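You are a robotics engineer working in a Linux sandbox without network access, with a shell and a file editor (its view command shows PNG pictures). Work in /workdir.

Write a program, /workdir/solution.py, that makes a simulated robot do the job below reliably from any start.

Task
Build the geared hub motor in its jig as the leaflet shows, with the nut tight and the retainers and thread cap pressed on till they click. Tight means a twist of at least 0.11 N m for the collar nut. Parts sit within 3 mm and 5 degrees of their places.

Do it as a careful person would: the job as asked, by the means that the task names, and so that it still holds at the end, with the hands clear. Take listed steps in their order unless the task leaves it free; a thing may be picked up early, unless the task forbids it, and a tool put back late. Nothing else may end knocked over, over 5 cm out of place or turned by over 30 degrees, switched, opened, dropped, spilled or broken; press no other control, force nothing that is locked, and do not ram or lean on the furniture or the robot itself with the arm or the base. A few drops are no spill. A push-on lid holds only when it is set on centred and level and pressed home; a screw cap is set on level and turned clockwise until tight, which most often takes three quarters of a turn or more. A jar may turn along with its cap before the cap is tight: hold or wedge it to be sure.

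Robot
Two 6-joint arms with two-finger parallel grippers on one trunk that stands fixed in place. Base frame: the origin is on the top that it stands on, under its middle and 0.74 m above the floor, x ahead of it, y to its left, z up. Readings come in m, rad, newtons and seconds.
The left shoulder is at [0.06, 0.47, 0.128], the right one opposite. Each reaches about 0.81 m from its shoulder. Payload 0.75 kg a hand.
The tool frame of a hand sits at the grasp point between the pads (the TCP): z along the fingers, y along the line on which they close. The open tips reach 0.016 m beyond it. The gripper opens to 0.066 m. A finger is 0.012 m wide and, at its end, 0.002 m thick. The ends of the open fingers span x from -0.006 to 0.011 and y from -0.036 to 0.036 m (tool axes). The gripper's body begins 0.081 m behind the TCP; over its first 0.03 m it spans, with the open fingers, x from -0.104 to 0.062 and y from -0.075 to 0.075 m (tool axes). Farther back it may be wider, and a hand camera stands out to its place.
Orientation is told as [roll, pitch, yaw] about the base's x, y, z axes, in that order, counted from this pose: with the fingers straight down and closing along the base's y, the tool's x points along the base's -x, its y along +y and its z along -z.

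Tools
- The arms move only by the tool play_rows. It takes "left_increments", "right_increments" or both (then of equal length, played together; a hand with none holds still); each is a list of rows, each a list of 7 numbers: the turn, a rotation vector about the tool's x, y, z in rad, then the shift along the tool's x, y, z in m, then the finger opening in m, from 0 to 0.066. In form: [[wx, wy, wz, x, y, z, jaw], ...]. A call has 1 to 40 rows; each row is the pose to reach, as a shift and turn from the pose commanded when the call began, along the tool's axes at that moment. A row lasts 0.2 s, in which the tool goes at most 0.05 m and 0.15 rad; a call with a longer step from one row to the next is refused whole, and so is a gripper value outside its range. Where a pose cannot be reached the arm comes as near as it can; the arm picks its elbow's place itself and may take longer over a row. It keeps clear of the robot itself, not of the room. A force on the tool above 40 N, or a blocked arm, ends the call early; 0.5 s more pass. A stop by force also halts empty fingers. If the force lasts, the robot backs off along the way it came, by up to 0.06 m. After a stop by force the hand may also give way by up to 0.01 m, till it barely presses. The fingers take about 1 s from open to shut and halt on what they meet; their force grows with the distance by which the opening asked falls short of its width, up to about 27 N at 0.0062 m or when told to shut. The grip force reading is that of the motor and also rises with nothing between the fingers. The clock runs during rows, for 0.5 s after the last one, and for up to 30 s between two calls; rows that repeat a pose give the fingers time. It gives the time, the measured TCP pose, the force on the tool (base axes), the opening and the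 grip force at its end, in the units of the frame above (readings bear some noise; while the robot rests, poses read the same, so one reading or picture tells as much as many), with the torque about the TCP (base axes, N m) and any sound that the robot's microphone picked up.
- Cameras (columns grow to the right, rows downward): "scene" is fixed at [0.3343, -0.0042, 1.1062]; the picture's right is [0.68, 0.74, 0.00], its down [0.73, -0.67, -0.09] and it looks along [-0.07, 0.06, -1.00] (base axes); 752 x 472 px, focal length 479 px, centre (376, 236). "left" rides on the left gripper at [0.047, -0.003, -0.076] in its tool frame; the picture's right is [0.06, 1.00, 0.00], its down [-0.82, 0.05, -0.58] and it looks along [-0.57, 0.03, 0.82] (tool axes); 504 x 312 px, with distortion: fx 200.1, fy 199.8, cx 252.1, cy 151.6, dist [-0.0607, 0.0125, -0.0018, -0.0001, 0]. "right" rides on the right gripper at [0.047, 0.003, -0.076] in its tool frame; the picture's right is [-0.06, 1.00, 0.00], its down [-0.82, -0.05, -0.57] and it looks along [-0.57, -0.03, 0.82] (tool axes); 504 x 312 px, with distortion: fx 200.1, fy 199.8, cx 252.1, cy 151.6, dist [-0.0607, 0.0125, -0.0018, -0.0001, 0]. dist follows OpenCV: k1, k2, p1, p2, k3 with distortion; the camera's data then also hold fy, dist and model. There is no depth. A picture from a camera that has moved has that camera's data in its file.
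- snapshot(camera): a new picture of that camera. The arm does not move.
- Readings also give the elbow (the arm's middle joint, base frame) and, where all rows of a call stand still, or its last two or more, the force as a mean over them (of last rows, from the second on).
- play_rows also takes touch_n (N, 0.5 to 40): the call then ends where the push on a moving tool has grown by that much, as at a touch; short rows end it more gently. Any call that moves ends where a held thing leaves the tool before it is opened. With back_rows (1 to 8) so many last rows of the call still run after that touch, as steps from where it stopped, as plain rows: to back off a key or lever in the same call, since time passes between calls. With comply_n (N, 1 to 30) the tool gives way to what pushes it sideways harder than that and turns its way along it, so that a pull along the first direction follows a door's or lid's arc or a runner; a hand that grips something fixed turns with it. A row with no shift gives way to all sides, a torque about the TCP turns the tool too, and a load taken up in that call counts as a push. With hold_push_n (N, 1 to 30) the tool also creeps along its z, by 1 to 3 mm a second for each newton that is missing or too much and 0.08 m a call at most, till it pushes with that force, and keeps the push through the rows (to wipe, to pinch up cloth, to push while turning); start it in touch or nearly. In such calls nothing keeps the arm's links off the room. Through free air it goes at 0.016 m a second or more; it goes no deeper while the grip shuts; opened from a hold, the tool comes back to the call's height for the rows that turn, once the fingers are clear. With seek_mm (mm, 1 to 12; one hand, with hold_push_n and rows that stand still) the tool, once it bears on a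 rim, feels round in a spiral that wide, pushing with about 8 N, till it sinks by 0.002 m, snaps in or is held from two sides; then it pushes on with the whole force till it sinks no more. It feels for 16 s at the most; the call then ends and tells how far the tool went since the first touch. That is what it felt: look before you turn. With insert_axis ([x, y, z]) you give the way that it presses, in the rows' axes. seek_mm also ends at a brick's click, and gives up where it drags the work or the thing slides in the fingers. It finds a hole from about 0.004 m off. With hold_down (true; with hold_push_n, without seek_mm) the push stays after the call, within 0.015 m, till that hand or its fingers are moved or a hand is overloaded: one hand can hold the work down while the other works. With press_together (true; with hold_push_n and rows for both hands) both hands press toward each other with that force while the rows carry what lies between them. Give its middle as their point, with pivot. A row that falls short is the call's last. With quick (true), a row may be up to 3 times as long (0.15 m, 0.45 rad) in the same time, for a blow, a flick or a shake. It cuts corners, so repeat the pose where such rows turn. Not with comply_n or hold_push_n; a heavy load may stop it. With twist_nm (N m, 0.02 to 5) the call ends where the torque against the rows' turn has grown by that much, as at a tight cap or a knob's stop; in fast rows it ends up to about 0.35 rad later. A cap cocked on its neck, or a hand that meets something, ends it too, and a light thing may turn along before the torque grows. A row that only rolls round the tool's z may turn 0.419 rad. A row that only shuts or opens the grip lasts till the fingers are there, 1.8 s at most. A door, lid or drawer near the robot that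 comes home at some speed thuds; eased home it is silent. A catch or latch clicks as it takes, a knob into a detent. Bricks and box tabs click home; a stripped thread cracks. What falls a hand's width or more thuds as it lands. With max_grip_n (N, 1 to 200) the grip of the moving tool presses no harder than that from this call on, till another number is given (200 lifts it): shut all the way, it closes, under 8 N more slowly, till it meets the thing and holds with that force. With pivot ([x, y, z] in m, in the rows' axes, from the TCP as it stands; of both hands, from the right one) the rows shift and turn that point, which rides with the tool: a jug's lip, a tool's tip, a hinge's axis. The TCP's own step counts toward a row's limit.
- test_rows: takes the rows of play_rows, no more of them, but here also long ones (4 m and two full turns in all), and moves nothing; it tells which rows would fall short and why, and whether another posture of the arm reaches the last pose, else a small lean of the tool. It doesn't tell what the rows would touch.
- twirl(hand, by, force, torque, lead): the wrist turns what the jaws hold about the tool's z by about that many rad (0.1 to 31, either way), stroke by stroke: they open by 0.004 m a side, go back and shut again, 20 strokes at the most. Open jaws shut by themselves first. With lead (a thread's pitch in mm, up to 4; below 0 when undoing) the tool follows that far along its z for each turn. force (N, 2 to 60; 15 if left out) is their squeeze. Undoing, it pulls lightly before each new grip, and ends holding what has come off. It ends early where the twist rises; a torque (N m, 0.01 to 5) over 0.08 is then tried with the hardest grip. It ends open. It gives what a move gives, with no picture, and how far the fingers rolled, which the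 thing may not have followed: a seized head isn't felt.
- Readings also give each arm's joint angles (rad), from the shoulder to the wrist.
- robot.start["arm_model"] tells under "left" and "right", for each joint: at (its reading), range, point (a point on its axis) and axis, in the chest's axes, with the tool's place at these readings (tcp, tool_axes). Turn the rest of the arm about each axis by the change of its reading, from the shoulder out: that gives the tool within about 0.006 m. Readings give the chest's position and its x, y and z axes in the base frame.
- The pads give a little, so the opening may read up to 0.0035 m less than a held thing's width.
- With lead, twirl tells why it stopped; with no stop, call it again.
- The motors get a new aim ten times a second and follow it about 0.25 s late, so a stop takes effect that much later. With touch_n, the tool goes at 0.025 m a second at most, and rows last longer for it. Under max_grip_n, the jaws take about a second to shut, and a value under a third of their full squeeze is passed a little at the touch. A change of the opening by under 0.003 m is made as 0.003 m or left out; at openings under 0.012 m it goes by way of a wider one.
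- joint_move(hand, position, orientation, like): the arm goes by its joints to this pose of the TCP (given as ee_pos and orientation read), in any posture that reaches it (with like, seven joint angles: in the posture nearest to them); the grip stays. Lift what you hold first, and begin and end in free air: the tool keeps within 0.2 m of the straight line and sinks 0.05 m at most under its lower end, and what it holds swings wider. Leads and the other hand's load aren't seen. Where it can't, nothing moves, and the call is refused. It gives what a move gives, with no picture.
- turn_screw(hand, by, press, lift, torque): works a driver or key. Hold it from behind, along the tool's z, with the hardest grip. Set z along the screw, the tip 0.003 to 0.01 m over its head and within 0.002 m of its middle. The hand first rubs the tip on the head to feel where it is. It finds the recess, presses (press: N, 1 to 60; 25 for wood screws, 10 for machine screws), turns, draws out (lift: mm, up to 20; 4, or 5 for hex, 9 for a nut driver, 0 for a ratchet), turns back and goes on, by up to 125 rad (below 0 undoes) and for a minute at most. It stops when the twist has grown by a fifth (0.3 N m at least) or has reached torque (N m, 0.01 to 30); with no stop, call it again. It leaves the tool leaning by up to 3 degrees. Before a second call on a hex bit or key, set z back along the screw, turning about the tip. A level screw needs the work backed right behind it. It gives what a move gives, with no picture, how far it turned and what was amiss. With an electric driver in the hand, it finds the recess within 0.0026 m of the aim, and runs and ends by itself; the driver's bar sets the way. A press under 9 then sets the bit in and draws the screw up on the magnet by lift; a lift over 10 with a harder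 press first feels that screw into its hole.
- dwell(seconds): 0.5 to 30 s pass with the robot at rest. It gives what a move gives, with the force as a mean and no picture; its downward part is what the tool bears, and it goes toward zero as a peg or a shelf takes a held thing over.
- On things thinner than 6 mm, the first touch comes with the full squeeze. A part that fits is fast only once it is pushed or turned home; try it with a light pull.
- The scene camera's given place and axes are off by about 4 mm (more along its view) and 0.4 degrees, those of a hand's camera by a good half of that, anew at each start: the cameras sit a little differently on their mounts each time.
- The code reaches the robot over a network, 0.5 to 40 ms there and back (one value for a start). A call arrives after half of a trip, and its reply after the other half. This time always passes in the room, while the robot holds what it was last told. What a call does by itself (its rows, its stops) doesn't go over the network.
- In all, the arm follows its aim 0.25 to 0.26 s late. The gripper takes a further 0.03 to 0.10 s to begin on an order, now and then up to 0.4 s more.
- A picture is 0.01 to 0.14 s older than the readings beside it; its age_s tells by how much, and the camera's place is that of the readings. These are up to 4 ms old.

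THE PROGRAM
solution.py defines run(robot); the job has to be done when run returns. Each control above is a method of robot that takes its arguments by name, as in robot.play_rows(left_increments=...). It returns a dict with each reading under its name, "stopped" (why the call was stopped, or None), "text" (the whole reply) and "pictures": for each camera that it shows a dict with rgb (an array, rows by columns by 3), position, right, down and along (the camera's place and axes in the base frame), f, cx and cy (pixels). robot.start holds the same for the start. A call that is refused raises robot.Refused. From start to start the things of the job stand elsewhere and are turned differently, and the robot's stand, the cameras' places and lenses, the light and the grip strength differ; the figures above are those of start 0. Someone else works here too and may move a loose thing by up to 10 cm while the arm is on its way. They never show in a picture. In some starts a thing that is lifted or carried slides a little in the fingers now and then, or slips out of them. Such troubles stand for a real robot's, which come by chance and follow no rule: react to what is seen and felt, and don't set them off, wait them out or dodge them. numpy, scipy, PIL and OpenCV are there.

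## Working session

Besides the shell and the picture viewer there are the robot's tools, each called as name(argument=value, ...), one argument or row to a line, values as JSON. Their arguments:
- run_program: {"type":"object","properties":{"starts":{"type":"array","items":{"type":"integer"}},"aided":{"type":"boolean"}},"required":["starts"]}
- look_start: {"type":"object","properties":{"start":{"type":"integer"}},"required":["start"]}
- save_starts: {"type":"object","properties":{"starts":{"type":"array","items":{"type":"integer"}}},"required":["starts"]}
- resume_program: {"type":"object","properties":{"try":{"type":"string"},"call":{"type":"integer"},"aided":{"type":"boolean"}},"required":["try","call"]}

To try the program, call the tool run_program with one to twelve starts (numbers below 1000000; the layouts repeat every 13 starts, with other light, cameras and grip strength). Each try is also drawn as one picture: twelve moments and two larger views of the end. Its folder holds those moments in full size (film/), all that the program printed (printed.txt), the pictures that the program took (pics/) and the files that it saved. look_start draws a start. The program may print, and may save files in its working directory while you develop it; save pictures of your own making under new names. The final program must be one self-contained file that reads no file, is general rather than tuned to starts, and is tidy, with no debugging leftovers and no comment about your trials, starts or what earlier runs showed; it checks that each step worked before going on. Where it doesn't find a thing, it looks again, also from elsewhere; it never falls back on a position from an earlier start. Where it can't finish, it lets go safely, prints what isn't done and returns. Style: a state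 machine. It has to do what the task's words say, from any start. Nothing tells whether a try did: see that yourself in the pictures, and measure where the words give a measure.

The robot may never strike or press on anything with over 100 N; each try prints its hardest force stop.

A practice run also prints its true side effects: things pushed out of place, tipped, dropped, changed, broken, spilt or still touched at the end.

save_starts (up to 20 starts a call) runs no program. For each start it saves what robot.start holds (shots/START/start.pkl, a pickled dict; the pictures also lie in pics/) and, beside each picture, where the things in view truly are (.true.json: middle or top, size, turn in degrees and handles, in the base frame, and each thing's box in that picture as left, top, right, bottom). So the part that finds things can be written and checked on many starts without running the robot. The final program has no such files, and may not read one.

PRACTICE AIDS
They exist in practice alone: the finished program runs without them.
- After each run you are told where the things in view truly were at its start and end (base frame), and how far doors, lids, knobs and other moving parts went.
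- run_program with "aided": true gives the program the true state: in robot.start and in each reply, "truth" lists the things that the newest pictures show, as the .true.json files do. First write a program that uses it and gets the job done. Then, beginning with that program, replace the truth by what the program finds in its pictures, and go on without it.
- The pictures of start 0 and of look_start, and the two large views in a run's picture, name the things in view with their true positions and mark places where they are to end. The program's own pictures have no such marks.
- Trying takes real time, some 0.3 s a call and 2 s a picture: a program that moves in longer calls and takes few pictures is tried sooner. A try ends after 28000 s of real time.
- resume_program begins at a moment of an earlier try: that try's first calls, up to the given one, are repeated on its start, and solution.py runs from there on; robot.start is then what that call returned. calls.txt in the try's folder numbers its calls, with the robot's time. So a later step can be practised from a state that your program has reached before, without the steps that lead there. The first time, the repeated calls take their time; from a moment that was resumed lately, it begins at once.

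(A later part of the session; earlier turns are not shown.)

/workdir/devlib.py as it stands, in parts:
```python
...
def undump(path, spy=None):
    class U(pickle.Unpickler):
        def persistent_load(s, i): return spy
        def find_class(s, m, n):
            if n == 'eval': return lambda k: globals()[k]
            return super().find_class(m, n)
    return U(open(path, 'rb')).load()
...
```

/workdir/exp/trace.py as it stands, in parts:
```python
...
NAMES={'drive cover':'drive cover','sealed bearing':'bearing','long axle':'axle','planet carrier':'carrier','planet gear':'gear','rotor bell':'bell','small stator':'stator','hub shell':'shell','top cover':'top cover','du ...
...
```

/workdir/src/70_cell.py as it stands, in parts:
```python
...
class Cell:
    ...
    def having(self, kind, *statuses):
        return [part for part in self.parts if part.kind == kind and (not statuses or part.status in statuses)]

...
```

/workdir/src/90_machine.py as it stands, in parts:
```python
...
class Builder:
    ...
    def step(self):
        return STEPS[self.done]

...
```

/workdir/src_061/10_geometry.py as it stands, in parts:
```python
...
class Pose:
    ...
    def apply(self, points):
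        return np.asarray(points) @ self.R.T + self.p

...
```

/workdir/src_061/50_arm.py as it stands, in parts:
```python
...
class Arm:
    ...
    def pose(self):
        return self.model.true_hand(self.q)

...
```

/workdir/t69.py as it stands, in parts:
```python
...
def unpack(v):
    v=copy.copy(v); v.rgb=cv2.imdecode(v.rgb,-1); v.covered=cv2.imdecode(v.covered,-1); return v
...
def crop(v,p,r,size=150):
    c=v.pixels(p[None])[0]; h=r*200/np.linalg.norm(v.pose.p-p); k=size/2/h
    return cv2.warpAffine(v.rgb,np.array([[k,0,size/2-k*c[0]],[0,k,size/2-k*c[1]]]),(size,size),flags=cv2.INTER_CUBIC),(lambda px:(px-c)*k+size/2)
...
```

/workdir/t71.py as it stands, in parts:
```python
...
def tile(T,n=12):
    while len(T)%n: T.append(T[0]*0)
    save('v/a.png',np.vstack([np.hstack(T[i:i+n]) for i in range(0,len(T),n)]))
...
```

run_program(
  starts=[62,63,64,65,66,67,68,69,70,71],
  aided=true,
)

```text
start 62: the program ran to its end; ended at 691 s after 341 calls; force stops 0; side effects: none; picture: runs/061_start62/film.png
truly, at the start (base frame, m): drive cover middle [0.282, -0.17, 0.009], turned 96.0 degrees; long axle middle [0.065, -0.285, 0.101], turned 90.0 degrees; planet carrier middle [0.276, -0.32, 0.019], turned 74.0 degrees; planet gear middle [0.159, -0.194, 0.006], turned 92.0 degrees; planet gear middle [0.128, -0.34, 0.006], turned 113.0 degrees; planet gear middle [0.183, -0.417, 0.006], turned 71.0 degrees; rotor bell middle [0.065, -0.2, 0.034], turned 90.0 degrees; small stator middle [0.322, 0.11, 0.019], turned 75.0 degrees; hub shell middle [0.101, 0.179, 0.046], turned 93.0 degrees; top cover middle [0.31, 0.277, 0.008], turned 82.0 degrees; sealed bearing middle [0.232, 0.108, 0.005], turned 61.0 degrees; dust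 seal middle [0.098, 0.322, 0.005], turned 97.0 degrees; brass spacer middle [0.216, 0.249, 0.007], turned 85.0 degrees; thick washer middle [0.2, 0.375, 0.016], turned 90.0 degrees; gear retainer middle [0.341, -0.041, 0.005], turned 79.0 degrees; gear retainer middle [0.277, -0.032, 0.005], turned 59.0 degrees
truly, at the end (base frame, m): drive cover middle [0.17, -0.01, 0.049], turned 127.0 degrees; long axle middle [0.17, -0.01, 0.105], turned 89.0 degrees; planet carrier middle [0.17, -0.01, 0.082], turned -74.0 degrees; planet gear middle [0.147, -0.133, 0.006], turned 65.0 degrees; planet gear middle [0.163, -0.039, 0.079], turned -88.0 degrees; planet gear middle [0.199, -0.002, 0.079], turned 58.0 degrees; rotor bell middle [0.065, -0.2, 0.034], turned 90.0 degrees; small stator middle [0.322, 0.11, 0.019], turned 75.0 degrees; hub shell middle [0.101, 0.179, 0.046], turned 93.0 degrees; top cover middle [0.31, 0.277, 0.008], turned 82.0 degrees; sealed bearing middle [0.232, 0.108, 0.005], turned 61.0 degrees; brass spacer middle [0.216, 0.249, 0.007], turned 85.0 degrees; thick washer middle [0.2, 0.375, 0.016], turned 90.0 degrees; gear retainer middle [0.341, -0.041, 0.005], turned 79.0 degrees; gear retainer middle [0.277, -0.032, 0.005], turned 59.0 degrees; gear retainer middle [0.309, 0.032, 0.005], turned 94.0 degrees
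.height / 2)), nearest_views(views, point, 3))
  File "solution.py", line 2576, in fit_fallen
    return noted(fit,views,self.outline_of(part),[part.pose],0)
  File "solution.py", line 2564, in noted
    sh=SHAPES[kind]; c=fit.pose.apply(UP*sh.height/2); t=truth_of(views[-1],kind,c); g=min(guesses,key=lambda g:np.linalg.norm(fit.pose.minus(g)*[1,1,1,.01,.01,.01])); d=fit.pose.minus(g)
                                                                  ~~~~~^^^^
IndexError: list index out of range

calls 341 real 1186 cpu 196 mem 381 1DROP 1carr:dropped 1reco 1sear 1insp 5DROP 5carr:dropped 5reco 5sear 5insp 6DROP 6carr:dropped 6reco

start 63: the program ran to its end; ended at 2601 s after 1391 calls; force stops 0; side effects: none; picture: runs/061_start63/film.png
truly, at the start (base frame, m): drive cover middle [0.304, -0.229, 0.009], turned 88.0 degrees; sealed bearing middle [0.263, -0.128, 0.005], turned 97.0 degrees; long axle middle [0.065, -0.285, 0.101], turned 90.0 degrees; planet carrier middle [0.324, -0.366, 0.019], turned 93.0 degrees; planet gear middle [0.153, -0.211, 0.006], turned 107.0 degrees; planet gear middle [0.196, -0.306, 0.006], turned 83.0 degrees; planet gear middle [0.208, -0.383, 0.006], turned 99.0 degrees; rotor bell middle [0.065, -0.2, 0.034], turned 90.0 degrees; small stator middle [0.321, 0.133, 0.019], turned 110.0 degrees; hub shell middle [0.017, 0.135, 0.046], turned 83.0 degrees; top cover middle [0.322, 0.29, 0.008], turned 90.0 degrees; sealed bearing middle [0.194, 0.154, 0.005], turned 105.0 degrees; dust seal middle [0.142, 0.325, 0.005], turned 65.0 degrees; brass spacer middle [0.049, 0.315, 0.007], turned 96.0 degrees; thick washer middle [0.2, 0.375, 0.016], turned 90.0 degrees; gear retainer middle [0.181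, -0.122, 0.005], turned 86.0 degrees
truly, at the end (base frame, m): drive cover middle [0.17, -0.01, 0.049], turned 118.0 degrees; hub shell middle [0.17, -0.011, 0.091], turned 109.0 degrees; top cover middle [0.17, -0.011, 0.141], turned 90.0 degrees; dust seal middle [0.17, -0.011, 0.154], turned 38.0 degrees; brass spacer middle [0.17, -0.011, 0.165], turned 51.0 degrees; thick washer middle [0.17, -0.011, 0.174], turned 46.0 degrees; collar nut middle [0.17, -0.011, 0.183], turned 92.0 degrees; thread cap middle [0.17, -0.011, 0.197], turned 70.0 degrees
The hub motor is built.
calls 1391 real 4889 cpu 762 mem 455 14carr:SLIP 14reco 14sear 14insp 15DROP 15carr:dropped 15reco 15sear 15insp 16DROP 16carr:dropped 16reco 16sear 16insp 17DROP 17carr:dropped 17reco 17sear 17insp 19DROP 19carr:dropped 19reco 19sear 19insp 19sear 19insp 19sear 19insp 19detour 19insex3

start 64: the program ran to its end; ended at 2489 s after 1303 calls; force stops 0; side effects: none; picture: runs/061_start64/film.png
truly, at the start (base frame, m): drive cover middle [0.278, -0.113, 0.009], turned 88.0 degrees; sealed bearing middle [0.15, -0.07, 0.005], turned 82.0 degrees; long axle middle [0.065, -0.235, 0.101], turned 90.0 degrees; planet carrier middle [0.306, -0.262, 0.019], turned 68.0 degrees; planet gear middle [0.171, -0.147, 0.006], turned 72.0 degrees; planet gear middle [0.184, -0.208, 0.006], turned 79.0 degrees; planet gear middle [0.186, -0.336, 0.006], turned 118.0 degrees; rotor bell middle [0.065, -0.15, 0.034], turned 90.0 degrees; small stator middle [0.335, 0.201, 0.019], turned 99.0 degrees; hub shell middle [0.023, 0.149, 0.046], turned 66.0 degrees; top cover middle [0.286, 0.32, 0.008], turned 91.0 degrees; sealed bearing middle [0.207, 0.186, 0.005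], turned 66.0 degrees; dust seal middle [0.152, 0.375, 0.005], turned 90.0 degrees; brass spacer middle [0.087, 0.331, 0.007], turned 54.0 degrees; thick washer middle [0.2, 0.425, 0.016], turned 90.0 degrees; gear retainer middle [0.195, -0.084, 0.005], turned 78.0 degrees
truly, at the end (base frame, m): drive cover middle [0.17, 0.04, 0.049], turned 103.0 degrees; hub shell middle [0.169, 0.04, 0.091], turned 61.0 degrees; top cover middle [0.17, 0.04, 0.141], turned 45.0 degrees; dust seal middle [0.17, 0.04, 0.154], turned 172.0 degrees; brass spacer middle [0.17, 0.04, 0.165], turned 31.0 degrees; thick washer middle [0.17, 0.04, 0.174], turned -77.0 degrees; collar nut middle [0.17, 0.04, 0.183], turned 27.0 degrees; thread cap middle [0.17, 0.04, 0.197], turned 5.0 degrees
The hub motor is built.
calls 1303 real 4527 cpu 645 mem 455 eco 14sear 14insp 15DROP 15carr:dropped 15reco 15sear 15insp 15detour 16DROP 16carr:dropped 16reco 16sear 16insp 17DROP 17carr:dropped 17reco 17sear 17insp 18DROP 18carr:dropped 18reco 18sear 18insp 19DROP 19carr:dropped 19reco 19sear 19insp 19detour

start 65: the program ran to its end; ended at 1781 s after 913 calls; force stops 0; side effects: gm clip on the floor; picture: runs/061_start65/film.png
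truly, at the start (base frame, m): drive cover middle [0.31, -0.119, 0.009], turned 90.0 degrees; sealed bearing middle [0.157, -0.111, 0.005], turned 121.0 degrees; long axle middle [0.065, -0.235, 0.101], turned 90.0 degrees; planet carrier middle [0.295, -0.278, 0.019], turned 61.0 degrees; planet gear middle [0.158, -0.186, 0.006], turned 77.0 degrees; planet gear middle [0.198, -0.254, 0.006], turned 71.0 degrees; planet gear middle [0.1, -0.345, 0.006], turned 58.0 degrees; rotor bell middle [0.065, -0.15, 0.034], turned 90.0 degrees; small stator middle [0.3, 0.19, 0.019], turned 85.0 degrees; hub shell middle [0.013, 0.153, 0.046], turned 70.0 degrees; top cover middle [0.309, 0.307, 0.008], turned 93.0 degrees; sealed bearing middle [0.178, 0.17, 0.005], turned 122.0 degrees; brass spacer middle [0.209, 0.233, 0.007], turned 60.0 degrees; thick washer middle [0.2, 0.425, 0.016], turned 90.0 degrees; gear retainer middle [0.272, 0.124, 0.005], turned 80.0 degrees; gear retainer middle [0.349, 0.021, 0.005], turned 97.0 degrees
truly, at the end (base frame, m): drive cover middle [0.17, 0.04, 0.049], turned 106.0 degrees; sealed bearing middle [0.157, -0.111, 0.005], turned 121.0 degrees; long axle middle [0.166, 0.032, 0.127], turned 67.0 degrees; planet carrier middle [0.167, 0.034, 0.104], turned -147.0 degrees; planet gear middle [0.181, 0.061, 0.105], turned 143.0 degrees; planet gear middle [0.184, 0.009, 0.1], turned -102.0 degrees; planet gear middle [0.137, 0.032, 0.1], turned -129.0 degrees; rotor bell middle [0.065, -0.151, 0.034], turned 93.0 degrees; small stator middle [0.3, 0.19, 0.019], turned 85.0 degrees; hub shell middle [0.013, 0.153, 0.046], turned 70.0 degrees; top cover middle [0.309, 0.307, 0.008], turned 93.0 degrees; sealed bearing middle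 [0.17, 0.039, 0.056], turned 123.0 degrees; dust seal middle [0.206, 0.344, 0.005], turned 107.0 degrees; brass spacer middle [0.209, 0.233, 0.007], turned 60.0 degrees; thick washer middle [0.2, 0.425, 0.016], turned 90.0 degrees; gear retainer middle [0.18, 0.06, 0.116], turned 81.0 degrees
Stopped: the bell would not go in. Not fitted: bell, stator, shell, top cover, bearing, seal, spacer, washer, nut, cap.
calls 913 real 2962 cpu 559 mem 569 4reco 4sear 4insp 6DROP 6carr:dropped 6reco 6sear 6insp 9DROP 9carr:dropped 9reco 9sear 9insp 9detour 9carr:SLIP 9reco 9sear 9inspx3 9sear 9insp 9sear 9insp 9sear 9insp 9detour 9reac 9LOST 10insex6 10set_ 10insex6 10set_ 10insex6 10set_ 10inse 10set_

start 66: the program ran to its end; ended at 2255 s after 1092 calls; force stops 0; side effects: none; picture: runs/061_start66/film.png
truly, at the start (base frame, m): drive cover middle [0.277, -0.145, 0.009], turned 92.0 degrees; sealed bearing middle [0.056, -0.065, 0.005], turned 90.0 degrees; long axle middle [0.065, -0.235, 0.101], turned 90.0 degrees; planet carrier middle [0.315, -0.28, 0.019], turned 111.0 degrees; planet gear middle [0.159, -0.161, 0.006], turned 62.0 degrees; planet gear middle [0.172, -0.23, 0.006], turned 60.0 degrees; planet gear middle [0.125, -0.311, 0.006], turned 98.0 degrees; rotor bell middle [0.065, -0.15, 0.034], turned 90.0 degrees; small stator middle [0.32, 0.188, 0.019], turned 105.0 degrees; hub shell middle [0.035, 0.194, 0.046], turned 72.0 degrees; top cover middle [0.303, 0.323, 0.008], turned 88.0 degrees; sealed bearing middle [0.169, 0.23, 0.005], turned 123.0 degrees; dust seal middle [0.168, 0.371, 0.005], turned 100.0 degrees; brass spacer middle [0.108, 0.358, 0.007], turned 97.0 degrees; thick washer middle [0.2, 0.425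, 0.016], turned 90.0 degrees; gear retainer middle [0.361, 0.022, 0.005], turned 87.0 degrees
truly, at the end (base frame, m): drive cover middle [0.17, 0.04, 0.049], turned 107.0 degrees; long axle middle [0.17, 0.04, 0.105], turned 89.0 degrees; hub shell middle [0.169, 0.04, 0.091], turned 66.0 degrees; top cover middle [0.17, 0.041, 0.141], turned 44.0 degrees; dust seal middle [0.17, 0.041, 0.154], turned -10.0 degrees; brass spacer middle [0.17, 0.041, 0.166], turned 172.0 degrees; thick washer middle [0.173, 0.408, 0.006], turned -11.0 degrees; collar nut middle [0.164, 0.292, 0.007], turned 66.0 degrees; thread cap middle [0.316, 0.457, 0.007], turned 116.0 degrees
Stopped: the washer was not where it should be. Not fitted: washer, nut, cap.
calls 1092 real 3513 cpu 654 mem 435 tour 17DROP 17carr:dropped 17reco 17sear 17insp 17sear 17insp 17sear 17insp 17sear 17insp 17detour 17reac 17sear 17insp 17detour 17gras:did_not_get_the_washer 17detour 17gras:did_not_get_the_washer 17detour 17gras:did_not_get_the_washer 17reco 17LOST

start 67: the program ran to its end; ended at 587 s after 311 calls; force stops 0; side effects: none; picture: runs/061_start67/film.png
truly, at the start (base frame, m): drive cover middle [0.313, -0.159, 0.009], turned 92.0 degrees; long axle middle [0.065, -0.285, 0.101], turned 90.0 degrees; planet carrier middle [0.306, -0.351, 0.019], turned 68.0 degrees; planet gear middle [0.155, -0.133, 0.006], turned 78.0 degrees; planet gear middle [0.195, -0.232, 0.006], turned 115.0 degrees; planet gear middle [0.199, -0.331, 0.006], turned 76.0 degrees; rotor bell middle [0.065, -0.2, 0.034], turned 90.0 degrees; small stator middle [0.336, 0.155, 0.019], turned 105.0 degrees; hub shell middle [0.018, 0.166, 0.046], turned 110.0 degrees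; top cover middle [0.293, 0.292, 0.008], turned 92.0 degrees; sealed bearing middle [0.235, 0.128, 0.005], turned 56.0 degrees; dust seal middle [0.173, 0.242, 0.005], turned 102.0 degrees; brass spacer middle [-0.016, 0.288, 0.007], turned 105.0 degrees; thick washer middle [0.2, 0.375, 0.016], turned 90.0 degrees; gear retainer middle [0.345, -0.019, 0.005], turned 102.0 degrees; gear retainer middle [0.306, -0.066, 0.005], turned 112.0 degrees
truly, at the end (base frame, m): drive cover middle [0.17, -0.01, 0.049], turned 122.0 degrees; long axle middle [0.17, -0.01, 0.105], turned 90.0 degrees; planet carrier middle [0.17, -0.01, 0.082], turned -72.0 degrees; planet gear middle [0.164, -0.039, 0.079], turned -23.0 degrees; planet gear middle [0.198, 0.0, 0.079], turned -4.0 degrees; planet gear middle [0.197, -0.202, 0.006], turned 102.0 degrees; rotor bell middle [0.065, -0.2, 0.034], turned 90.0 degrees; small stator middle [0.336, 0.155, 0.019], turned 105.0 degrees; hub shell middle [0.018, 0.166, 0.046], turned 110.0 degrees; top cover middle [0.293, 0.292, 0.008], turned 92.0 degrees; sealed bearing middle [0.235, 0.128, 0.005], turned 56.0 degrees; dust seal middle [0.173, 0.242, 0.005], turned 102.0 degrees; brass spacer middle [-0.016, 0.288, 0.007], turned 105.0 degrees; thick washer middle [0.2, 0.375, 0.016], turned 90.0 degrees; gear retainer middle [0.345, -0.019, 0.005], turned 102.0 degrees; gear retainer middle [0.306, -0.066, 0.005], turned 112.0 degrees
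.height / 2)), nearest_views(views, point, 3))
  File "solution.py", line 2576, in fit_fallen
    return noted(fit,views,self.outline_of(part),[part.pose],0)
  File "solution.py", line 2564, in noted
    sh=SHAPES[kind]; c=fit.pose.apply(UP*sh.height/2); t=truth_of(views[-1],kind,c); g=min(guesses,key=lambda g:np.linalg.norm(fit.pose.minus(g)*[1,1,1,.01,.01,.01])); d=fit.pose.minus(g)
                                                                  ~~~~~^^^^
IndexError: list index out of range

calls 311 real 1001 cpu 131 mem 358 6DROP 6carr:dropped 6reco

start 68: the program ran to its end; ended at 1933 s after 1069 calls; force stops 0; side effects: none; picture: runs/061_start68/film.png
truly, at the start (base frame, m): drive cover middle [0.299, -0.14, 0.009], turned 96.0 degrees; sealed bearing middle [0.156, -0.081, 0.005], turned 109.0 degrees; long axle middle [0.065, -0.235, 0.101], turned 90.0 degrees; planet carrier middle [0.324, -0.304, 0.019], turned 101.0 degrees; planet gear middle [0.154, -0.163, 0.006], turned 94.0 degrees; planet gear middle [0.146, -0.247, 0.006], turned 104.0 degrees; planet gear middle [0.068, -0.314, 0.006], turned 81.0 degrees; rotor bell middle [0.065, -0.15, 0.034], turned 90.0 degrees; small stator middle [0.317, 0.183, 0.019], turned 77.0 degrees; hub shell middle [0.022, 0.229, 0.046], turned 85.0 degrees; top cover middle [0.312, 0.321, 0.008], turned 98.0 degrees; sealed bearing middle [0.144, 0.219, 0.005], turned 106.0 degrees; dust seal middle [0.146, 0.283, 0.005], turned 85.0 degrees; brass spacer middle [0.125, 0.337, 0.007], turned 74.0 degrees; thick washer middle [0.2, 0.425, 0.016], turned 90.0 degrees; gear retainer middle [0.362, 0.026, 0.005], turned 108.0 degrees
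truly, at the end (base frame, m): hub shell middle [0.169, 0.04, 0.091], turned 94.0 degrees; top cover middle [0.17, 0.04, 0.141], turned 52.0 degrees; dust seal middle [0.17, 0.04, 0.154], turned 52.0 degrees; thick washer middle [0.17, 0.04, 0.174], turned 12.0 degrees; collar nut middle [0.17, 0.04, 0.183], turned 88.0 degrees; thread cap middle [0.17, 0.04, 0.197], turned 12.0 degrees
The hub motor is built.
calls 1069 real 4079 cpu 339 mem 433 7DROP 7carr:dropped 7reco 7sear 7insp 8inse 16DROP 16carr:dropped 16reco 16sear 16insp 19DROP 19carr:dropped 19reco 19sear 19insp

start 69: the program ran to its end; ended at 586 s after 295 calls; force stops 0; side effects: none; picture: runs/061_start69/film.png
truly, at the start (base frame, m): drive cover middle [0.329, -0.217, 0.009], turned 87.0 degrees; sealed bearing middle [0.236, -0.151, 0.005], turned 96.0 degrees; long axle middle [0.115, -0.285, 0.101], turned 90.0 degrees; planet carrier middle [0.343, -0.372, 0.019], turned 64.0 degrees; planet gear middle [0.22, -0.225, 0.006], turned 122.0 degrees; planet gear middle [0.228, -0.288, 0.006], turned 83.0 degrees; planet gear middle [0.169, -0.387, 0.006], turned 82.0 degrees; rotor bell middle [0.115, -0.2, 0.034], turned 90.0 degrees; small stator middle [0.352, 0.104, 0.019], turned 89.0 degrees; hub shell middle [0.061, 0.16, 0.046], turned 95.0 degrees; top cover middle [0.35, 0.282, 0.008], turned 102.0 degrees; sealed bearing middle [0.269, 0.111, 0.005], turned 87.0 degrees; dust seal middle [0.105, 0.3, 0.005], turned 92.0 degrees; brass spacer middle [0.204, 0.165, 0.007], turned 83.0 degrees; thick washer middle [0.25, 0.375, 0.016], turned 90.0 degrees; gear retainer middle [0.332, -0.093, 0.005], turned 76.0 degrees
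truly, at the end (base frame, m): drive cover middle [0.22, -0.009, 0.049], turned 116.0 degrees; long axle middle [0.22, -0.01, 0.105], turned 90.0 degrees; planet carrier middle [0.22, -0.01, 0.082], turned -77.0 degrees; planet gear middle [0.24, -0.172, 0.006], turned -172.0 degrees; planet gear middle [0.228, -0.288, 0.006], turned 83.0 degrees; planet gear middle [0.2, 0.012, 0.079], turned -174.0 degrees; rotor bell middle [0.115, -0.2, 0.034], turned 90.0 degrees; small stator middle [0.352, 0.104, 0.019], turned 89.0 degrees; hub shell middle [0.061, 0.16, 0.046], turned 95.0 degrees; top cover middle [0.35, 0.282, 0.008], turned 102.0 degrees; sealed bearing middle [0.269, 0.111, 0.005], turned 87.0 degrees; dust seal middle [0.105, 0.3, 0.005], turned 92.0 degrees; brass spacer middle [0.204, 0.165, 0.007], turned 83.0 degrees; thick washer middle [0.25, 0.375, 0.016], turned 90.0 degrees; gear retainer middle [0.332, -0.093, 0.005], turned 76.0 degrees; gear retainer middle [0.401, -0.056, 0.005], turned 120.0 degrees
.height / 2)), nearest_views(views, point, 3))
  File "solution.py", line 2576, in fit_fallen
    return noted(fit,views,self.outline_of(part),[part.pose],0)
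  File "solution.py", line 2564, in noted
    sh=SHAPES[kind]; c=fit.pose.apply(UP*sh.height/2); t=truth_of(views[-1],kind,c); g=min(guesses,key=lambda g:np.linalg.norm(fit.pose.minus(g)*[1,1,1,.01,.01,.01])); d=fit.pose.minus(g)
                                                                  ~~~~~^^^^
IndexError: list index out of range

calls 295 real 993 cpu 156 mem 368 4DROP 4carr:dropped 4reco 4sear 4insp 5DROP 5carr:dropped 5reco

start 70: the program ran to its end; ended at 2028 s after 1019 calls; force stops 0; side effects: none; picture: runs/061_start70/film.png
truly, at the start (base frame, m): drive cover middle [0.311, -0.124, 0.009], turned 79.0 degrees; sealed bearing middle [0.159, -0.073, 0.005], turned 90.0 degrees; long axle middle [0.065, -0.235, 0.101], turned 90.0 degrees; planet carrier middle [0.342, -0.267, 0.019], turned 90.0 degrees; planet gear middle [0.183, -0.152, 0.006], turned 57.0 degrees; planet gear middle [0.18, -0.221, 0.006], turned 120.0 degrees; planet gear middle [0.229, -0.299, 0.006], turned 70.0 degrees; rotor bell middle [0.065, -0.15, 0.034], turned 90.0 degrees; small stator middle [0.317, 0.181, 0.019], turned 103.0 degrees; hub shell middle [0.047, 0.225, 0.046], turned 108.0 degrees; top cover middle [0.296, 0.323, 0.008], turned 83.0 degrees; sealed bearing middle [0.187, 0.223, 0.005], turned 108.0 degrees; dust seal middle [0.171, 0.368, 0.005], turned 86.0 degrees; brass spacer middle [0.179, 0.281, 0.007], turned 95.0 degrees; thick washer middle [0.2, 0.425, 0.016], turned 90.0 degrees; gear retainer middle [0.219, -0.1, 0.005], turned 93.0 degrees
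truly, at the end (base frame, m): drive cover middle [0.17, 0.04, 0.049], turned 93.0 degrees; long axle middle [0.17, 0.04, 0.105], turned 90.0 degrees; hub shell middle [0.169, 0.04, 0.091], turned 84.0 degrees; top cover middle [0.17, 0.041, 0.141], turned 38.0 degrees; dust seal middle [0.17, 0.04, 0.154], turned -17.0 degrees; brass spacer middle [0.17, 0.041, 0.166], turned 74.0 degrees; thick washer middle [0.198, 0.458, 0.005], turned 56.0 degrees; collar nut middle [0.053, 0.349, 0.007], turned 68.0 degrees; thread cap middle [0.341, 0.415, 0.007], turned 109.0 degrees
Stopped: the washer was not where it should be. Not fitted: washer, nut, cap.
calls 1019 real 3164 cpu 520 mem 431 ear 14insp 15DROP 15carr:dropped 15reco 15sear 15insp 16DROP 16carr:dropped 16reco 16sear 16insp 16sear 16insp 17DROP 17carr:dropped 17reco 17sear 17insp 17sear 17insp 17sear 17insp 17detour 17reac 17sear 17inspx3 17sear 17insp 17detour 17reac 17LOST

start 71: the program ran to its end; ended at 2014 s after 1081 calls; force stops 0; side effects: none; picture: runs/061_start71/film.png
truly, at the start (base frame, m): drive cover middle [0.288, -0.176, 0.009], turned 98.0 degrees; sealed bearing middle [0.155, -0.162, 0.005], turned 82.0 degrees; long axle middle [0.065, -0.285, 0.101], turned 90.0 degrees; planet carrier middle [0.302, -0.304, 0.019], turned 87.0 degrees; planet gear middle [0.18, -0.222, 0.006], turned 87.0 degrees; planet gear middle [0.215, -0.283, 0.006], turned 80.0 degrees; planet gear middle [0.249, -0.391, 0.006], turned 109.0 degrees; rotor bell middle [0.065, -0.2, 0.034], turned 90.0 degrees; small stator middle [0.322, 0.105, 0.019], turned 84.0 degrees; hub shell middle [0.006, 0.179, 0.046], turned 71.0 degrees; top cover middle [0.278, 0.259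, 0.008], turned 93.0 degrees; sealed bearing middle [0.19, 0.134, 0.005], turned 63.0 degrees; dust seal middle [0.181, 0.232, 0.005], turned 108.0 degrees; brass spacer middle [0.041, 0.308, 0.007], turned 81.0 degrees; thick washer middle [0.2, 0.375, 0.016], turned 90.0 degrees; gear retainer middle [0.305, -0.056, 0.005], turned 86.0 degrees
truly, at the end (base frame, m): drive cover middle [0.17, -0.01, 0.049], turned 128.0 degrees; hub shell middle [0.17, -0.009, 0.091], turned 93.0 degrees; top cover middle [0.17, -0.01, 0.141], turned 63.0 degrees; dust seal middle [0.17, -0.01, 0.154], turned -86.0 degrees; brass spacer middle [0.17, -0.01, 0.165], turned 76.0 degrees; thick washer middle [0.17, -0.01, 0.174], turned 42.0 degrees; collar nut middle [0.17, -0.01, 0.183], turned 88.0 degrees; thread cap middle [0.17, -0.01, 0.197], turned 37.0 degrees
The hub motor is built.
calls 1081 real 3806 cpu 376 mem 437 6reac 6sear 6insp 8DROP 8carr:dropped 8reco 8sear 8insp 15DROP 15carr:dropped 15reco 15sear 15insp 15detour 16DROP 16carr:dropped 16reco 16sear 16insp 17DROP 17carr:dropped 17reco 17sear 17insp
```

```bash
cd /workdir; for s in 63 64 65 66 68 70 71; do echo $s $(grep EVENTS runs/061_start$s/log.txt | sed -E 's/[0-9]+carr:dropped [0-9]+reco [0-9]+sear [0-9]+insp//g; s/(10inse )+/10inse+ /g'); done; grep -v '^      \|    look' runs/061_start65/log.txt | awk '/^CHOOSE 9/{f=1} f' | grep -v '^CHOOSE' | cut -c1-170 | awk '!/^    fit/ || c!="SEARCH" {print} /^[A-Z]/{c=$1}' | head -50
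```

```text
63 EVENTS 1DROP 4DROP 8DROP 9inse 9inse 13gras:SLIP 14DROP 14detour 14carr:SLIP 14reco 14sear 14insp 15DROP 16DROP 17DROP 19DROP 19sear 19insp 19sear 19insp 19detour 19inse 19inse 19inse
64 EVENTS 1DROP 7DROP 8DROP 8inse 14DROP 15DROP 15detour 16DROP 17DROP 18DROP 19DROP 19detour
65 EVENTS 4DROP 6DROP 9DROP 9detour 9carr:SLIP 9reco 9sear 9insp 9insp 9insp 9sear 9insp 9sear 9insp 9sear 9insp 9detour 9reac 9LOST 10inse+ 10set_ 10inse+ 10set_ 10inse+ 10set_ 10inse+ 10set_
66 EVENTS 1DROP 4DROP 4detour 5DROP 7DROP 9DROP 14DROP 15DROP 15detour 17DROP 17sear 17insp 17sear 17insp 17sear 17insp 17detour 17reac 17sear 17insp 17detour 17gras:did_not_get_the_washer 17detour 17gras:did_not_get_the_washer 17detour 17gras:did_not_get_the_washer 17reco 17LOST
68 EVENTS 7DROP 8inse 16DROP 19DROP
70 EVENTS 1DROP 1detour 6DROP 14DROP 15DROP 16DROP 16sear 16insp 17DROP 17sear 17insp 17sear 17insp 17detour 17reac 17sear 17insp 17insp 17insp 17sear 17insp 17detour 17reac 17LOST
71 EVENTS 6reac 6sear 6insp 8DROP 15DROP 15detour 16DROP 17DROP
  plan right to carrier m4.2 at [269. 124.   0.] lean 20 twist 4 -> 1
REACH 9 retainer call 461 t 0 real 1430
    fit retainer s0.81 n76 at [269.2 123.7   0. ] d [-0.1 -0.5  0. ] [0. 0. 0.] tilt 0.0 ERR [ 0.2 -0.1 -0.5] tilt 0
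GRASP 9 retainer call 465 t 0 real 1440
    fit retainer s0.84 n41 at [269.3 123.4   0. ] d [ 0.2 -0.3  0. ] [0. 0. 0.] tilt 0.0 ERR [-0.7 -0.5 -0.5] tilt 0
CARRY 9 retainer call 470 t 923 real 1444
    fit retainer s0.75 n41 at [268.7 123.2  39.2] d [0.1 0.  0.1] [-0.3  0.  -0. ] tilt 0.3 ERR [-0.2 -0.7  0.7] tilt 0
    fit retainer s0.55 n43 at [269.3 125.5  37. ] d [0.6 2.3 2. ] [ 4.7 -1.2 -0. ] tilt 4.7 ERR [ 0.2  1.2 -1.5] tilt 0
  DROP retainer 0.68 [219.  39. 141.]
  SETBACK dropped
RECOVER 9 retainer call 472 t 927 real 1448
SEARCH 9 retainer call 474 t 930 real 1450
  missing ['retainer'] leads [('A', array([145.,  59.,  88.])), ('A', array([145.,  59.,  88.])), ('A', array([196.,  49.,  89.]))] truth [('gear retainer', [0.225, 0.052
INSPECT 9 retainer call 481 t 0 real 1513
    fit retainer s0.81 n215 at [145.1  59.   84.4] d [0.  0.6 0.5] [ 6.4 -1.   0.9] tilt 0.9 ERR [-0.3 -0.3 -1.1] tilt 0
    fit retainer s0.00 n0 at [145.1  58.9   0. ] d [0. 0. 0.] [0. 0. 0.] tilt 0.0 ERR [ -0.3  -0.3 -85.5] tilt 0
  missing [] leads [('A', array([145.,  59.,  88.])), ('A', array([196.,  49.,  89.]))] truth [('gear retainer', [0.225, 0.052, -0.733], 90), ('gear retainer', [0.148, 0.
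  plan left to bench m3.9 at [145.  59.  84.] lean 20 twist 18 -> -1
REACH 9 retainer call 487 t 0 real 1547
    fit retainer s0.89 n57 at [145.3  58.7  84. ] d [ 0.3 -0.2 -0.4] [-0.1  0.2  0. ] tilt 0.9 ERR [ 0.  -0.6 -1.5] tilt 0
GRASP 9 retainer call 490 t 0 real 1557
    fit retainer s0.72 n28 at [145.4  58.6  84.4] d [ 0.1 -0.2  0.4] [-0.9 -0.4  0. ] tilt 0.2 ERR [ 0.1 -0.6 -1.1] tilt 0
CARRY 9 retainer call 495 t 1006 real 1569
    fit retainer s0.63 n41 at [147.8  61.4 114.5] d [ 0.  -0.1  0.1] [-0.5 -0.3 -0. ] tilt 0.7 ERR [ 0.4 -0.8 -1. ] tilt 2
    fit retainer s0.40 n42 at [148.9  59.7 112.6] d [ 1.1 -1.8  2.2] [-2.1 -1.3 -0. ] tilt 1.2 ERR [ 1.5 -2.5 -2.9] tilt 2
  SETBACK the left arm was stopped: stopped in row 8 (left hand): the held thing left the tool; the commanded pose is now the measured one
RECOVER 9 retainer call 497 t 1009 real 1586
SEARCH 9 retainer call 499 t 1011 real 1588
  missing ['retainer'] leads [('A', array([200.,  24.,  78.])), ('A', array([194.,  34.,  90.])), ('A', array([208.,   8.,  60.]))] truth [('gear retainer', [0.225, 0.052
INSPECT 9 retainer call 505 t 0 real 1623
    fit retainer s0.26 n109 at [201.6  28.3  76.1] d [-0.8  4.1  1.4] [37.1 23.8 16.8] tilt 40.8 ERR [ 18.3 -28.9 -37.5] tilt 8
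    fit retainer s0.00 n0 at [200.7  25.5   0. ] d [0. 0. 0.] [0. 0. 0.] tilt 0.0 ERR [  18.3  -28.9 -112.5] tilt 8
  missing ['retainer'] leads [('A', array([194.,  34.,  90.])), ('A', array([208.,   8.,  60.]))] truth [('gear retainer', [0.225, 0.052, -0.733], 90), ('gear retainer', 
INSPECT 9 retainer call 511 t 0 real 1656
    fit retainer s0.31 n178 at [189.   27.5 100.2] d [-7.7 -7.8 13.1] [-135.    48.9  -33.5] tilt 121.8 ERR [  6.9 -23.1 -19.1] tilt 8
    fit retainer s0.00 n0 at [189.2  31.3   0. ] d [0. 0. 0.] [0. 0. 0.] tilt 0.0 ERR [   6.9  -23.1 -112.5] tilt 8
  missing ['retainer'] leads [('A', array([208.,   8.,  60.]))] truth [('gear retainer', [0.225, 0.052, -0.733], 90), ('gear retainer', [0.185, 0.055, 0.117], 8)]
INSPECT 9 retainer call 517 t 0 real 1678
    fit retainer s0.30 n174 at [203.5  12.4  60.7] d [-7.1  7.4 -1.2] [-145.9  -91.4  -18.2] tilt 71.9 ERR [ 23.  -45.8 -54.9] tilt 8
    fit retainer s0.00 n0 at [205.4   8.6   0. ] d [0. 0. 0.] [0. 0. 0.] tilt 0.0 ERR [  23.   -45.8 -112.5] tilt 8
  missing ['retainer'] leads [] truth [('gear retainer', [0.225, 0.052, -0.733], 90), ('gear retainer', [0.185, 0.055, 0.117], 8)]
SEARCH 9 retainer call 523 t 0 real 1705
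  missing ['retainer'] leads [('A', array([179.,  43.,  82.])), ('A', array([181.,  46.,  88.])), ('A', array([398., 495.,   5.]))] truth [('gear retainer', [0.225, 0.052
INSPECT 9 retainer call 552 t 0 real 1829
    fit retainer s0.45 n109 at [173.1  34.3  87.2] d [ -7.  -11.7   8.3] [-41.8  93.   23.8] tilt 75.5 ERR [-45.  -17.1 821.4] tilt 90
    fit retainer s0.00 n0 at [177.4  34.6   0. ] d [0. 0. 0.] [0. 0. 0.] tilt 0.0 ERR [-45.  -17.1 737.5] tilt 90
  missing [] leads [('A', array([181.,  46.,  88.])), ('A', array([398., 495.,   5.]))] truth [('gear retainer', [0.225, 0.052, -0.733], 90)]
SEARCH 9 retainer call 559 t 0 real 1907
  missing ['retainer'] leads [('A', array([320., 186.,  26.])), ('A', array([271., -91.,   1.])), ('A', array([260., -81.,  12.]))] truth [('gear retainer', [0.225, 0.052
INSPECT 9 retainer call 565 t 0 real 1955
```

```bash
cd /workdir && cat > t75.py <<'E'
import sys; A=sys.argv[1:]; sys.argv=['x','']
from t71 import *
class R: pass
def case(run,step,k=1):
    B,n,m=undump('runs/%s/ck%02ds%d.pkl'%(run,step,k),R()); F,S=undump('runs/%s/fits.pkl'%run)
    ns=[x for x in sorted(S) if x>n][:3]; V=[unpack(S[x]) for x in ns]
    ts=[dict(t,centre=m.apply(t['centre'])) for v in V for t in v.truth if NAMES.get(t['name'])==B.step.kind]
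    ts=[t for t in ts if all(np.linalg.norm(t['centre']-p.middle)>.006 for p in B.cell.having(B.step.kind))]
    return B,V,ts[0] if ts else None,ns[-1]-n
if __name__=='__main__':
    T=[]
    for a in A:
        r,s=a.split(':'); B,V,t,dn=case('061_start'+r,int(s)); print(a,dn,t and (t['centre']*1e3,t['tilt']),B.lost.pose.p*1e3)
        for v in V: T.append(crop(v,t['centre'],.05,170)[0])
    tile(T,9)
E
python t75.py 66:17 70:17 70:16 63:19 62:6 69:5; sed -n '/^def sample/,/^def /p;/^class View/,/^def /p' src/10_geometry.py
```

```text
class View:
    """A picture with its lens and the camera's pose (axes: right, down, along)."""

    def __init__(self, picture):
        self.rgb = np.ascontiguousarray(picture["rgb"])
        self.focal = np.array([picture["f"], picture.get("fy", picture["f"])])
        self.centre = np.array([picture["cx"], picture["cy"]])
        self.dist = np.array(picture.get("dist", np.zeros(5)), float)
        self.read = Pose(picture["position"], np.transpose([picture[k] for k in ("right", "down", "along")])).squared()
        self.pose = self.read
        self.covered = np.zeros(self.rgb.shape[:2], np.uint8)

    @functools.lru_cache(6)
    def smooth(self):
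        return cv2.GaussianBlur(self.rgb.astype(np.float32), (0, 0), 0.6)

    def gradient(self):
        return np.dstack([cv2.Sobel(self.smooth(), -1, *order, scale=1 / 8) for order in ((1, 0), (0, 1))])

    def shrunk(self, factor):
        view = copy.copy(self)
        view.rgb, view.covered = (cv2.resize(image, None, None, factor, factor, cv2.INTER_AREA) for image in (self.rgb, self.covered))
        view.focal, view.centre = self.focal * factor, (self.centre + 0.5) * factor - 0.5
        return view

    def bend(self, x, y):
        k1, k2, p1, p2, k3 = self.dist.tolist()
        r2 = np.minimum(x * x + y * y, 3.0)
        gain = 1 + r2 * (k1 + r2 * (k2 + r2 * k3))
        return (x * gain + 2 * p1 * x * y + p2 * (r2 + 2 * x * x),
                y * gain + p1 * (r2 + 2 * y * y) + 2 * p2 * x * y)

    def pixels(self, points):
        local = self.pose.local(points)
        depth = np.maximum(local[..., 2], 1e-4)
        return np.stack(self.bend(local[..., 0] / depth, local[..., 1] / depth), -1) * self.focal + self.centre

    def rays(self, pixels):
        """Directions of pixels in the camera's own axes, with unit depth."""
        seen = (np.asarray(pixels, float) - self.centre) / self.focal
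        flat = seen.copy()
        for _ in range(10):
            flat += seen - np.stack(self.bend(flat[..., 0], flat[..., 1]), -1)
        return np.concatenate([flat, np.ones_like(flat[..., :1])], -1)

    def on_level(self, pixels, z):
        rays = self.rays(pixels) @ self.pose.R.T
        return self.pose.p + rays * ((z - self.pose.p[2]) / rays[..., 2:])

    def sees(self, points, margin=3):
        """Which of the points lie in the picture and clear of the fingers."""
        pixels = np.rint(self.pixels(points)).astype(int)
        inside = np.clip(pixels, margin, np.array(self.covered.shape[::-1]) - 1 - margin)
        return (pixels == inside).all(-1) & (self.covered[inside[..., 1], inside[..., 0]] == 0)


def sample(image, pixels, mode=cv2.INTER_LINEAR):
def sample(image, pixels, mode=cv2.INTER_LINEAR):
    """Image values at an array of pixel positions."""
    grid = np.asarray(pixels, np.float32)
    flat = grid.reshape(-1, grid.shape[-2], 2)
    return cv2.remap(image, flat, None, mode).reshape(grid.shape[:-1] + image.shape[2:])


def level_grid(low, high, pitch, z):Traceback (most recent call last):
  File "/workdir/t75.py", line 13, in <module>
    r,s=a.split(':'); B,V,t,dn=case('061_start'+r,int(s)); print(a,dn,t and (t['centre']*1e3,t['tilt']),B.lost.pose.p*1e3)
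    ^^^
ValueError: not enough values to unpack (expected 2, got 1)
```

View /workdir/v/a.png

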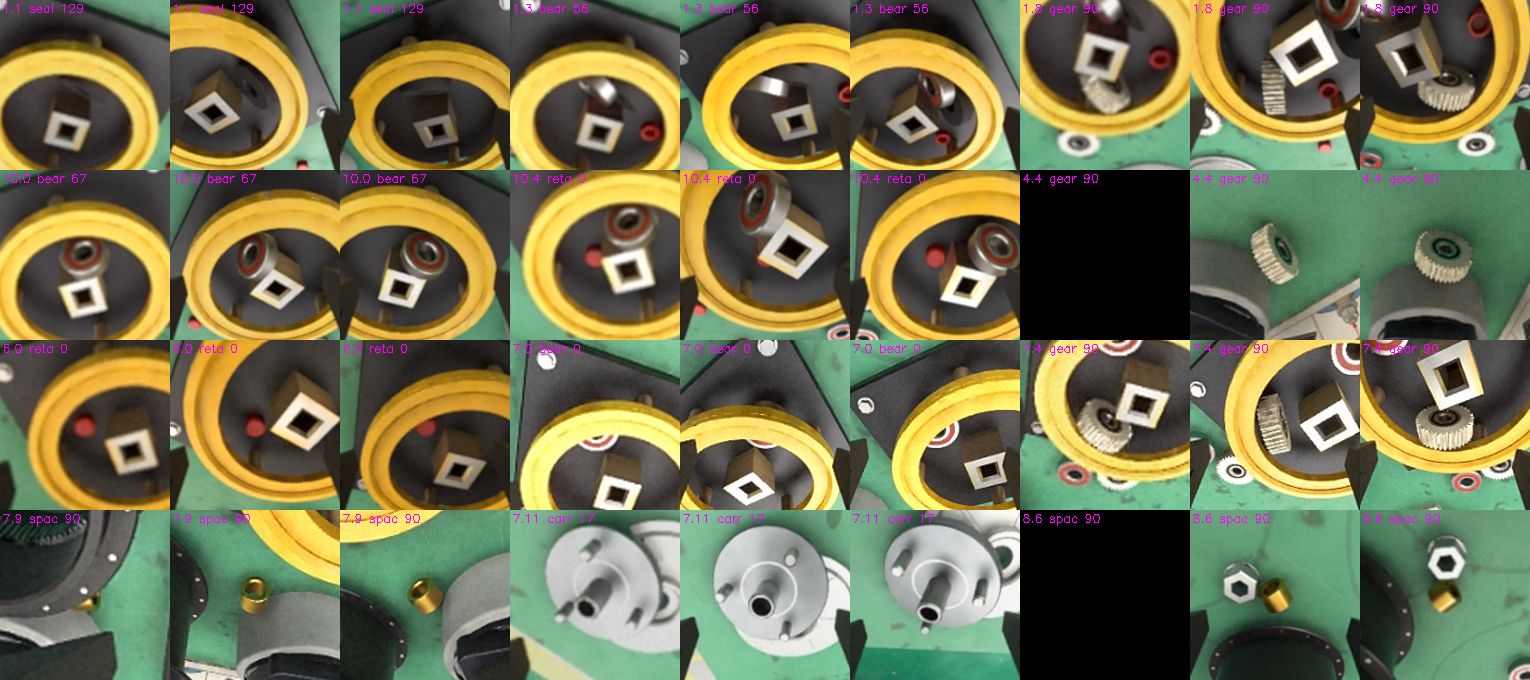

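```bash
cd /workdir && sed -i 's/^import sys; A=sys.argv\[1:\]/import sys; A5=sys.argv[1:]/; s/for a in A:/for a in A5:/' t75.py && python t75.py 66:17 70:17 70:16 63:19 && for s in 66 70; do grep -v '^      \|    look' runs/061_start$s/log.txt | awk '/^SEARCH 17/{f=1} f' | grep -v '^CHOOSE' | cut -c1-150 | head -12; done
```

```text
66:17 6 (array([170.13, 409.82,   6.  ]), 15) [199.72 423.95  56.29]
70:17 6 (array([201.37, 458.42,   5.  ]), 13) [203.15 424.96  55.35]
70:16 6 (array([177.45, 277.48,   7.  ]), 0) [186.13 266.14  53.99]
63:19 8 None [204.26  10.08 237.05]Traceback (most recent call last):
  File "/workdir/t75.py", line 14, in <module>
    for v in V: T.append(crop(v,t['centre'],.05,170)[0])
                                ~^^^^^^^^^^
TypeError: 'NoneType' object is not subscriptable
```

```bash
cd /workdir && python t75.py 66:17 70:17 70:16 >/dev/null && for s in 66:17 70:17 70:16 63:19; do grep -v '^      \|    look' runs/061_start${s%:*}/log.txt | awk "/^SEARCH ${s#*:}/{f=1} f" | grep -v '^CHOOSE' | sed -E 's/ d \[[^]]*\] \[[^]]*\]//; s/array//g' | cut -c1-170 | head -10; done; grep -v '^      \|    look\|    fit' runs/061_start63/log.txt | awk "/^SEARCH 19/{f=1} f" | grep 'missing\|plan' | sed 's/array//g' | cut -c1-200
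```

```text
SEARCH 17 washer call 1002 t 1882 real 3084
    fit washer s0.40 n415 at [204.1 430.7  45.4] tilt 70.8 ERR [35.8 20.9 40.1] tilt 15
    fit washer s0.35 n367 at [202.4 414.9  11.1] tilt 69.8 ERR [33.6  6.4  5.8] tilt 15
    fit washer s0.41 n365 at [219.2 438.2   2.2] tilt 70.8 ERR [51.  28.4 -3.1] tilt 15
    fit washer s0.30 n427 at [171.9 442.9  21.9] tilt 101.3 ERR [-0.2 33.1 15.6] tilt 15
  missing ['washer'] leads [('L', ([170., 410.,   2.])), ('L', ([187., 430.,  16.])), ('A', ([221., 438.,   3.]))] truth [('thick washer', [0.173, 0.408, 0.006], 15)]
INSPECT 17 washer call 1008 t 0 real 3125
    fit washer s0.73 n288 at [170.3 409.9   3.5] tilt 13.8 ERR [-0.3  0.1 -0.6] tilt 15
    fit washer s0.42 n288 at [169.7 409.9   0. ] tilt 0.0 ERR [-0.4  0.1 -4. ] tilt 15
  missing [] leads [('L', ([187., 430.,  16.])), ('A', ([221., 438.,   3.]))] truth [('thick washer', [0.173, 0.408, 0.006], 15)]
SEARCH 17 washer call 938 t 1738 real 2830
    fit washer s0.30 n352 at [191.7 428.7  28.9] tilt 64.1 ERR [ -7.9 -30.2  24.7] tilt 13
    fit washer s0.22 n288 at [212.7 413.2  -0.8] tilt 23.8 ERR [ 12.  -44.7  -4. ] tilt 13
    fit washer s0.52 n451 at [176.7 416.9   8.7] tilt 79.0 ERR [-22.7 -41.6   4.1] tilt 13
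    fit washer s0.31 n288 at [194.4 438.4   9.3] tilt 27.0 ERR [ -6.  -19.9   6. ] tilt 13
  missing ['washer'] leads [('L', ([201., 458.,   2.])), ('A', ([179., 417.,   9.])), ('L', ([198., 459.,  16.]))] truth [('thick washer', [0.198, 0.458, 0.005], 13)]
INSPECT 17 washer call 944 t 0 real 2863
    fit washer s0.85 n288 at [200.7 458.    3.1] tilt 13.4 ERR [-0.7  0.1  0.1] tilt 13
    fit washer s0.63 n288 at [201.1 458.7   0. ] tilt 0.0 ERR [-0.2  0.2 -3. ] tilt 13
  missing [] leads [('A', ([179., 417.,   9.])), ('L', ([198., 459.,  16.]))] truth [('thick washer', [0.198, 0.458, 0.005], 13)]
SEARCH 16 spacer call 871 t 1588 real 2603
    fit spacer s0.45 n258 at [175.6 277.1   2.8] tilt 12.4 ERR [-0.9  0.7  2.7] tilt 0
    fit spacer s0.45 n258 at [175.9 277.    2.6] tilt 11.2 ERR [-0.7  0.6  2.5] tilt 0
  missing ['spacer'] leads [('L', ([341., 415.,   7.])), ('A', ([177., 278.,   9.])), ('A', ([177., 278.,  10.]))] truth [('brass spacer', [0.174, 0.277, 0.007], 0)]
INSPECT 16 spacer call 877 t 0 real 2631
    fit spacer s0.51 n141 at [343.6 414.   -3.3] tilt 4.8 ERR [166.7 136.8  -3.3] tilt 0
    fit spacer s0.27 n258 at [342.4 415.8   0. ] tilt 0.0 ERR [165.  138.4   0. ] tilt 0
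  missing [] leads [('A', ([177., 278.,   9.])), ('A', ([177., 278.,  10.]))] truth [('brass spacer', [0.174, 0.277, 0.007], 0)]
SEARCH 16 spacer call 883 t 0 real 2663
    fit spacer s0.27 n198 at [409.8 554.8  14.2] tilt 81.8 ERR [232.3 284.2   8.2] tilt 0
SEARCH 19 cap call 1245 t 2245 real 4170
    fit cap s0.84 n226 at [225.9  76.9  -0.9] tilt 13.8 
    fit cap s0.83 n214 at [226.1  76.8  -1.3] tilt 14.2 
    fit cap s0.90 n112 at [225.2  78.8   8.4] tilt 25.3 
    fit cap s0.82 n223 at [226.4  76.8  -1.1] tilt 15.2 
  missing ['cap'] leads [('L', ([223.,  79.,   7.])), ('A', ([222.,  79.,  15.])), ('A', ([225.,  78.,   6.]))] truth []
INSPECT 19 cap call 1251 t 0 real 4221
    fit cap s0.78 n318 at [223.5  78.5  -1.3] tilt 1.0 
    fit cap s0.63 n318 at [223.4  79.3   0. ] tilt 0.0 
  missing [] leads [('A', ([222.,  79.,  15.])), ('A', ([225.,  78.,   6.]))] truth []
  missing ['cap'] leads [('L', ([223.,  79.,   7.])), ('A', ([222.,  79.,  15.])), ('A', ([225.,  78.,   6.]))] truth []
  missing [] leads [('A', ([222.,  79.,  15.])), ('A', ([225.,  78.,   6.]))] truth []
  missing ['cap'] leads [('L', ([223.,  79.,   7.])), ('A', ([224.,  78.,   6.])), ('A', ([223.,  78.,   6.]))] truth []
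  missing [] leads [('A', ([224.,  78.,   6.])), ('A', ([223.,  78.,   6.]))] truth []
  missing ['cap'] leads [('L', ([223.,  79.,   7.])), ('A', ([223.,  78.,   6.])), ('A', ([223.,  78.,   6.]))] truth []
  missing [] leads [('A', ([223.,  78.,   6.])), ('A', ([223.,  78.,   6.]))] truth []
  plan left to bench m1.6 at [223.  79.  -1.] lean 40 twist -38 -> -38
  plan left to axle m2.8 at [224.  80.   0.] lean 40 twist -38 -> 3
```

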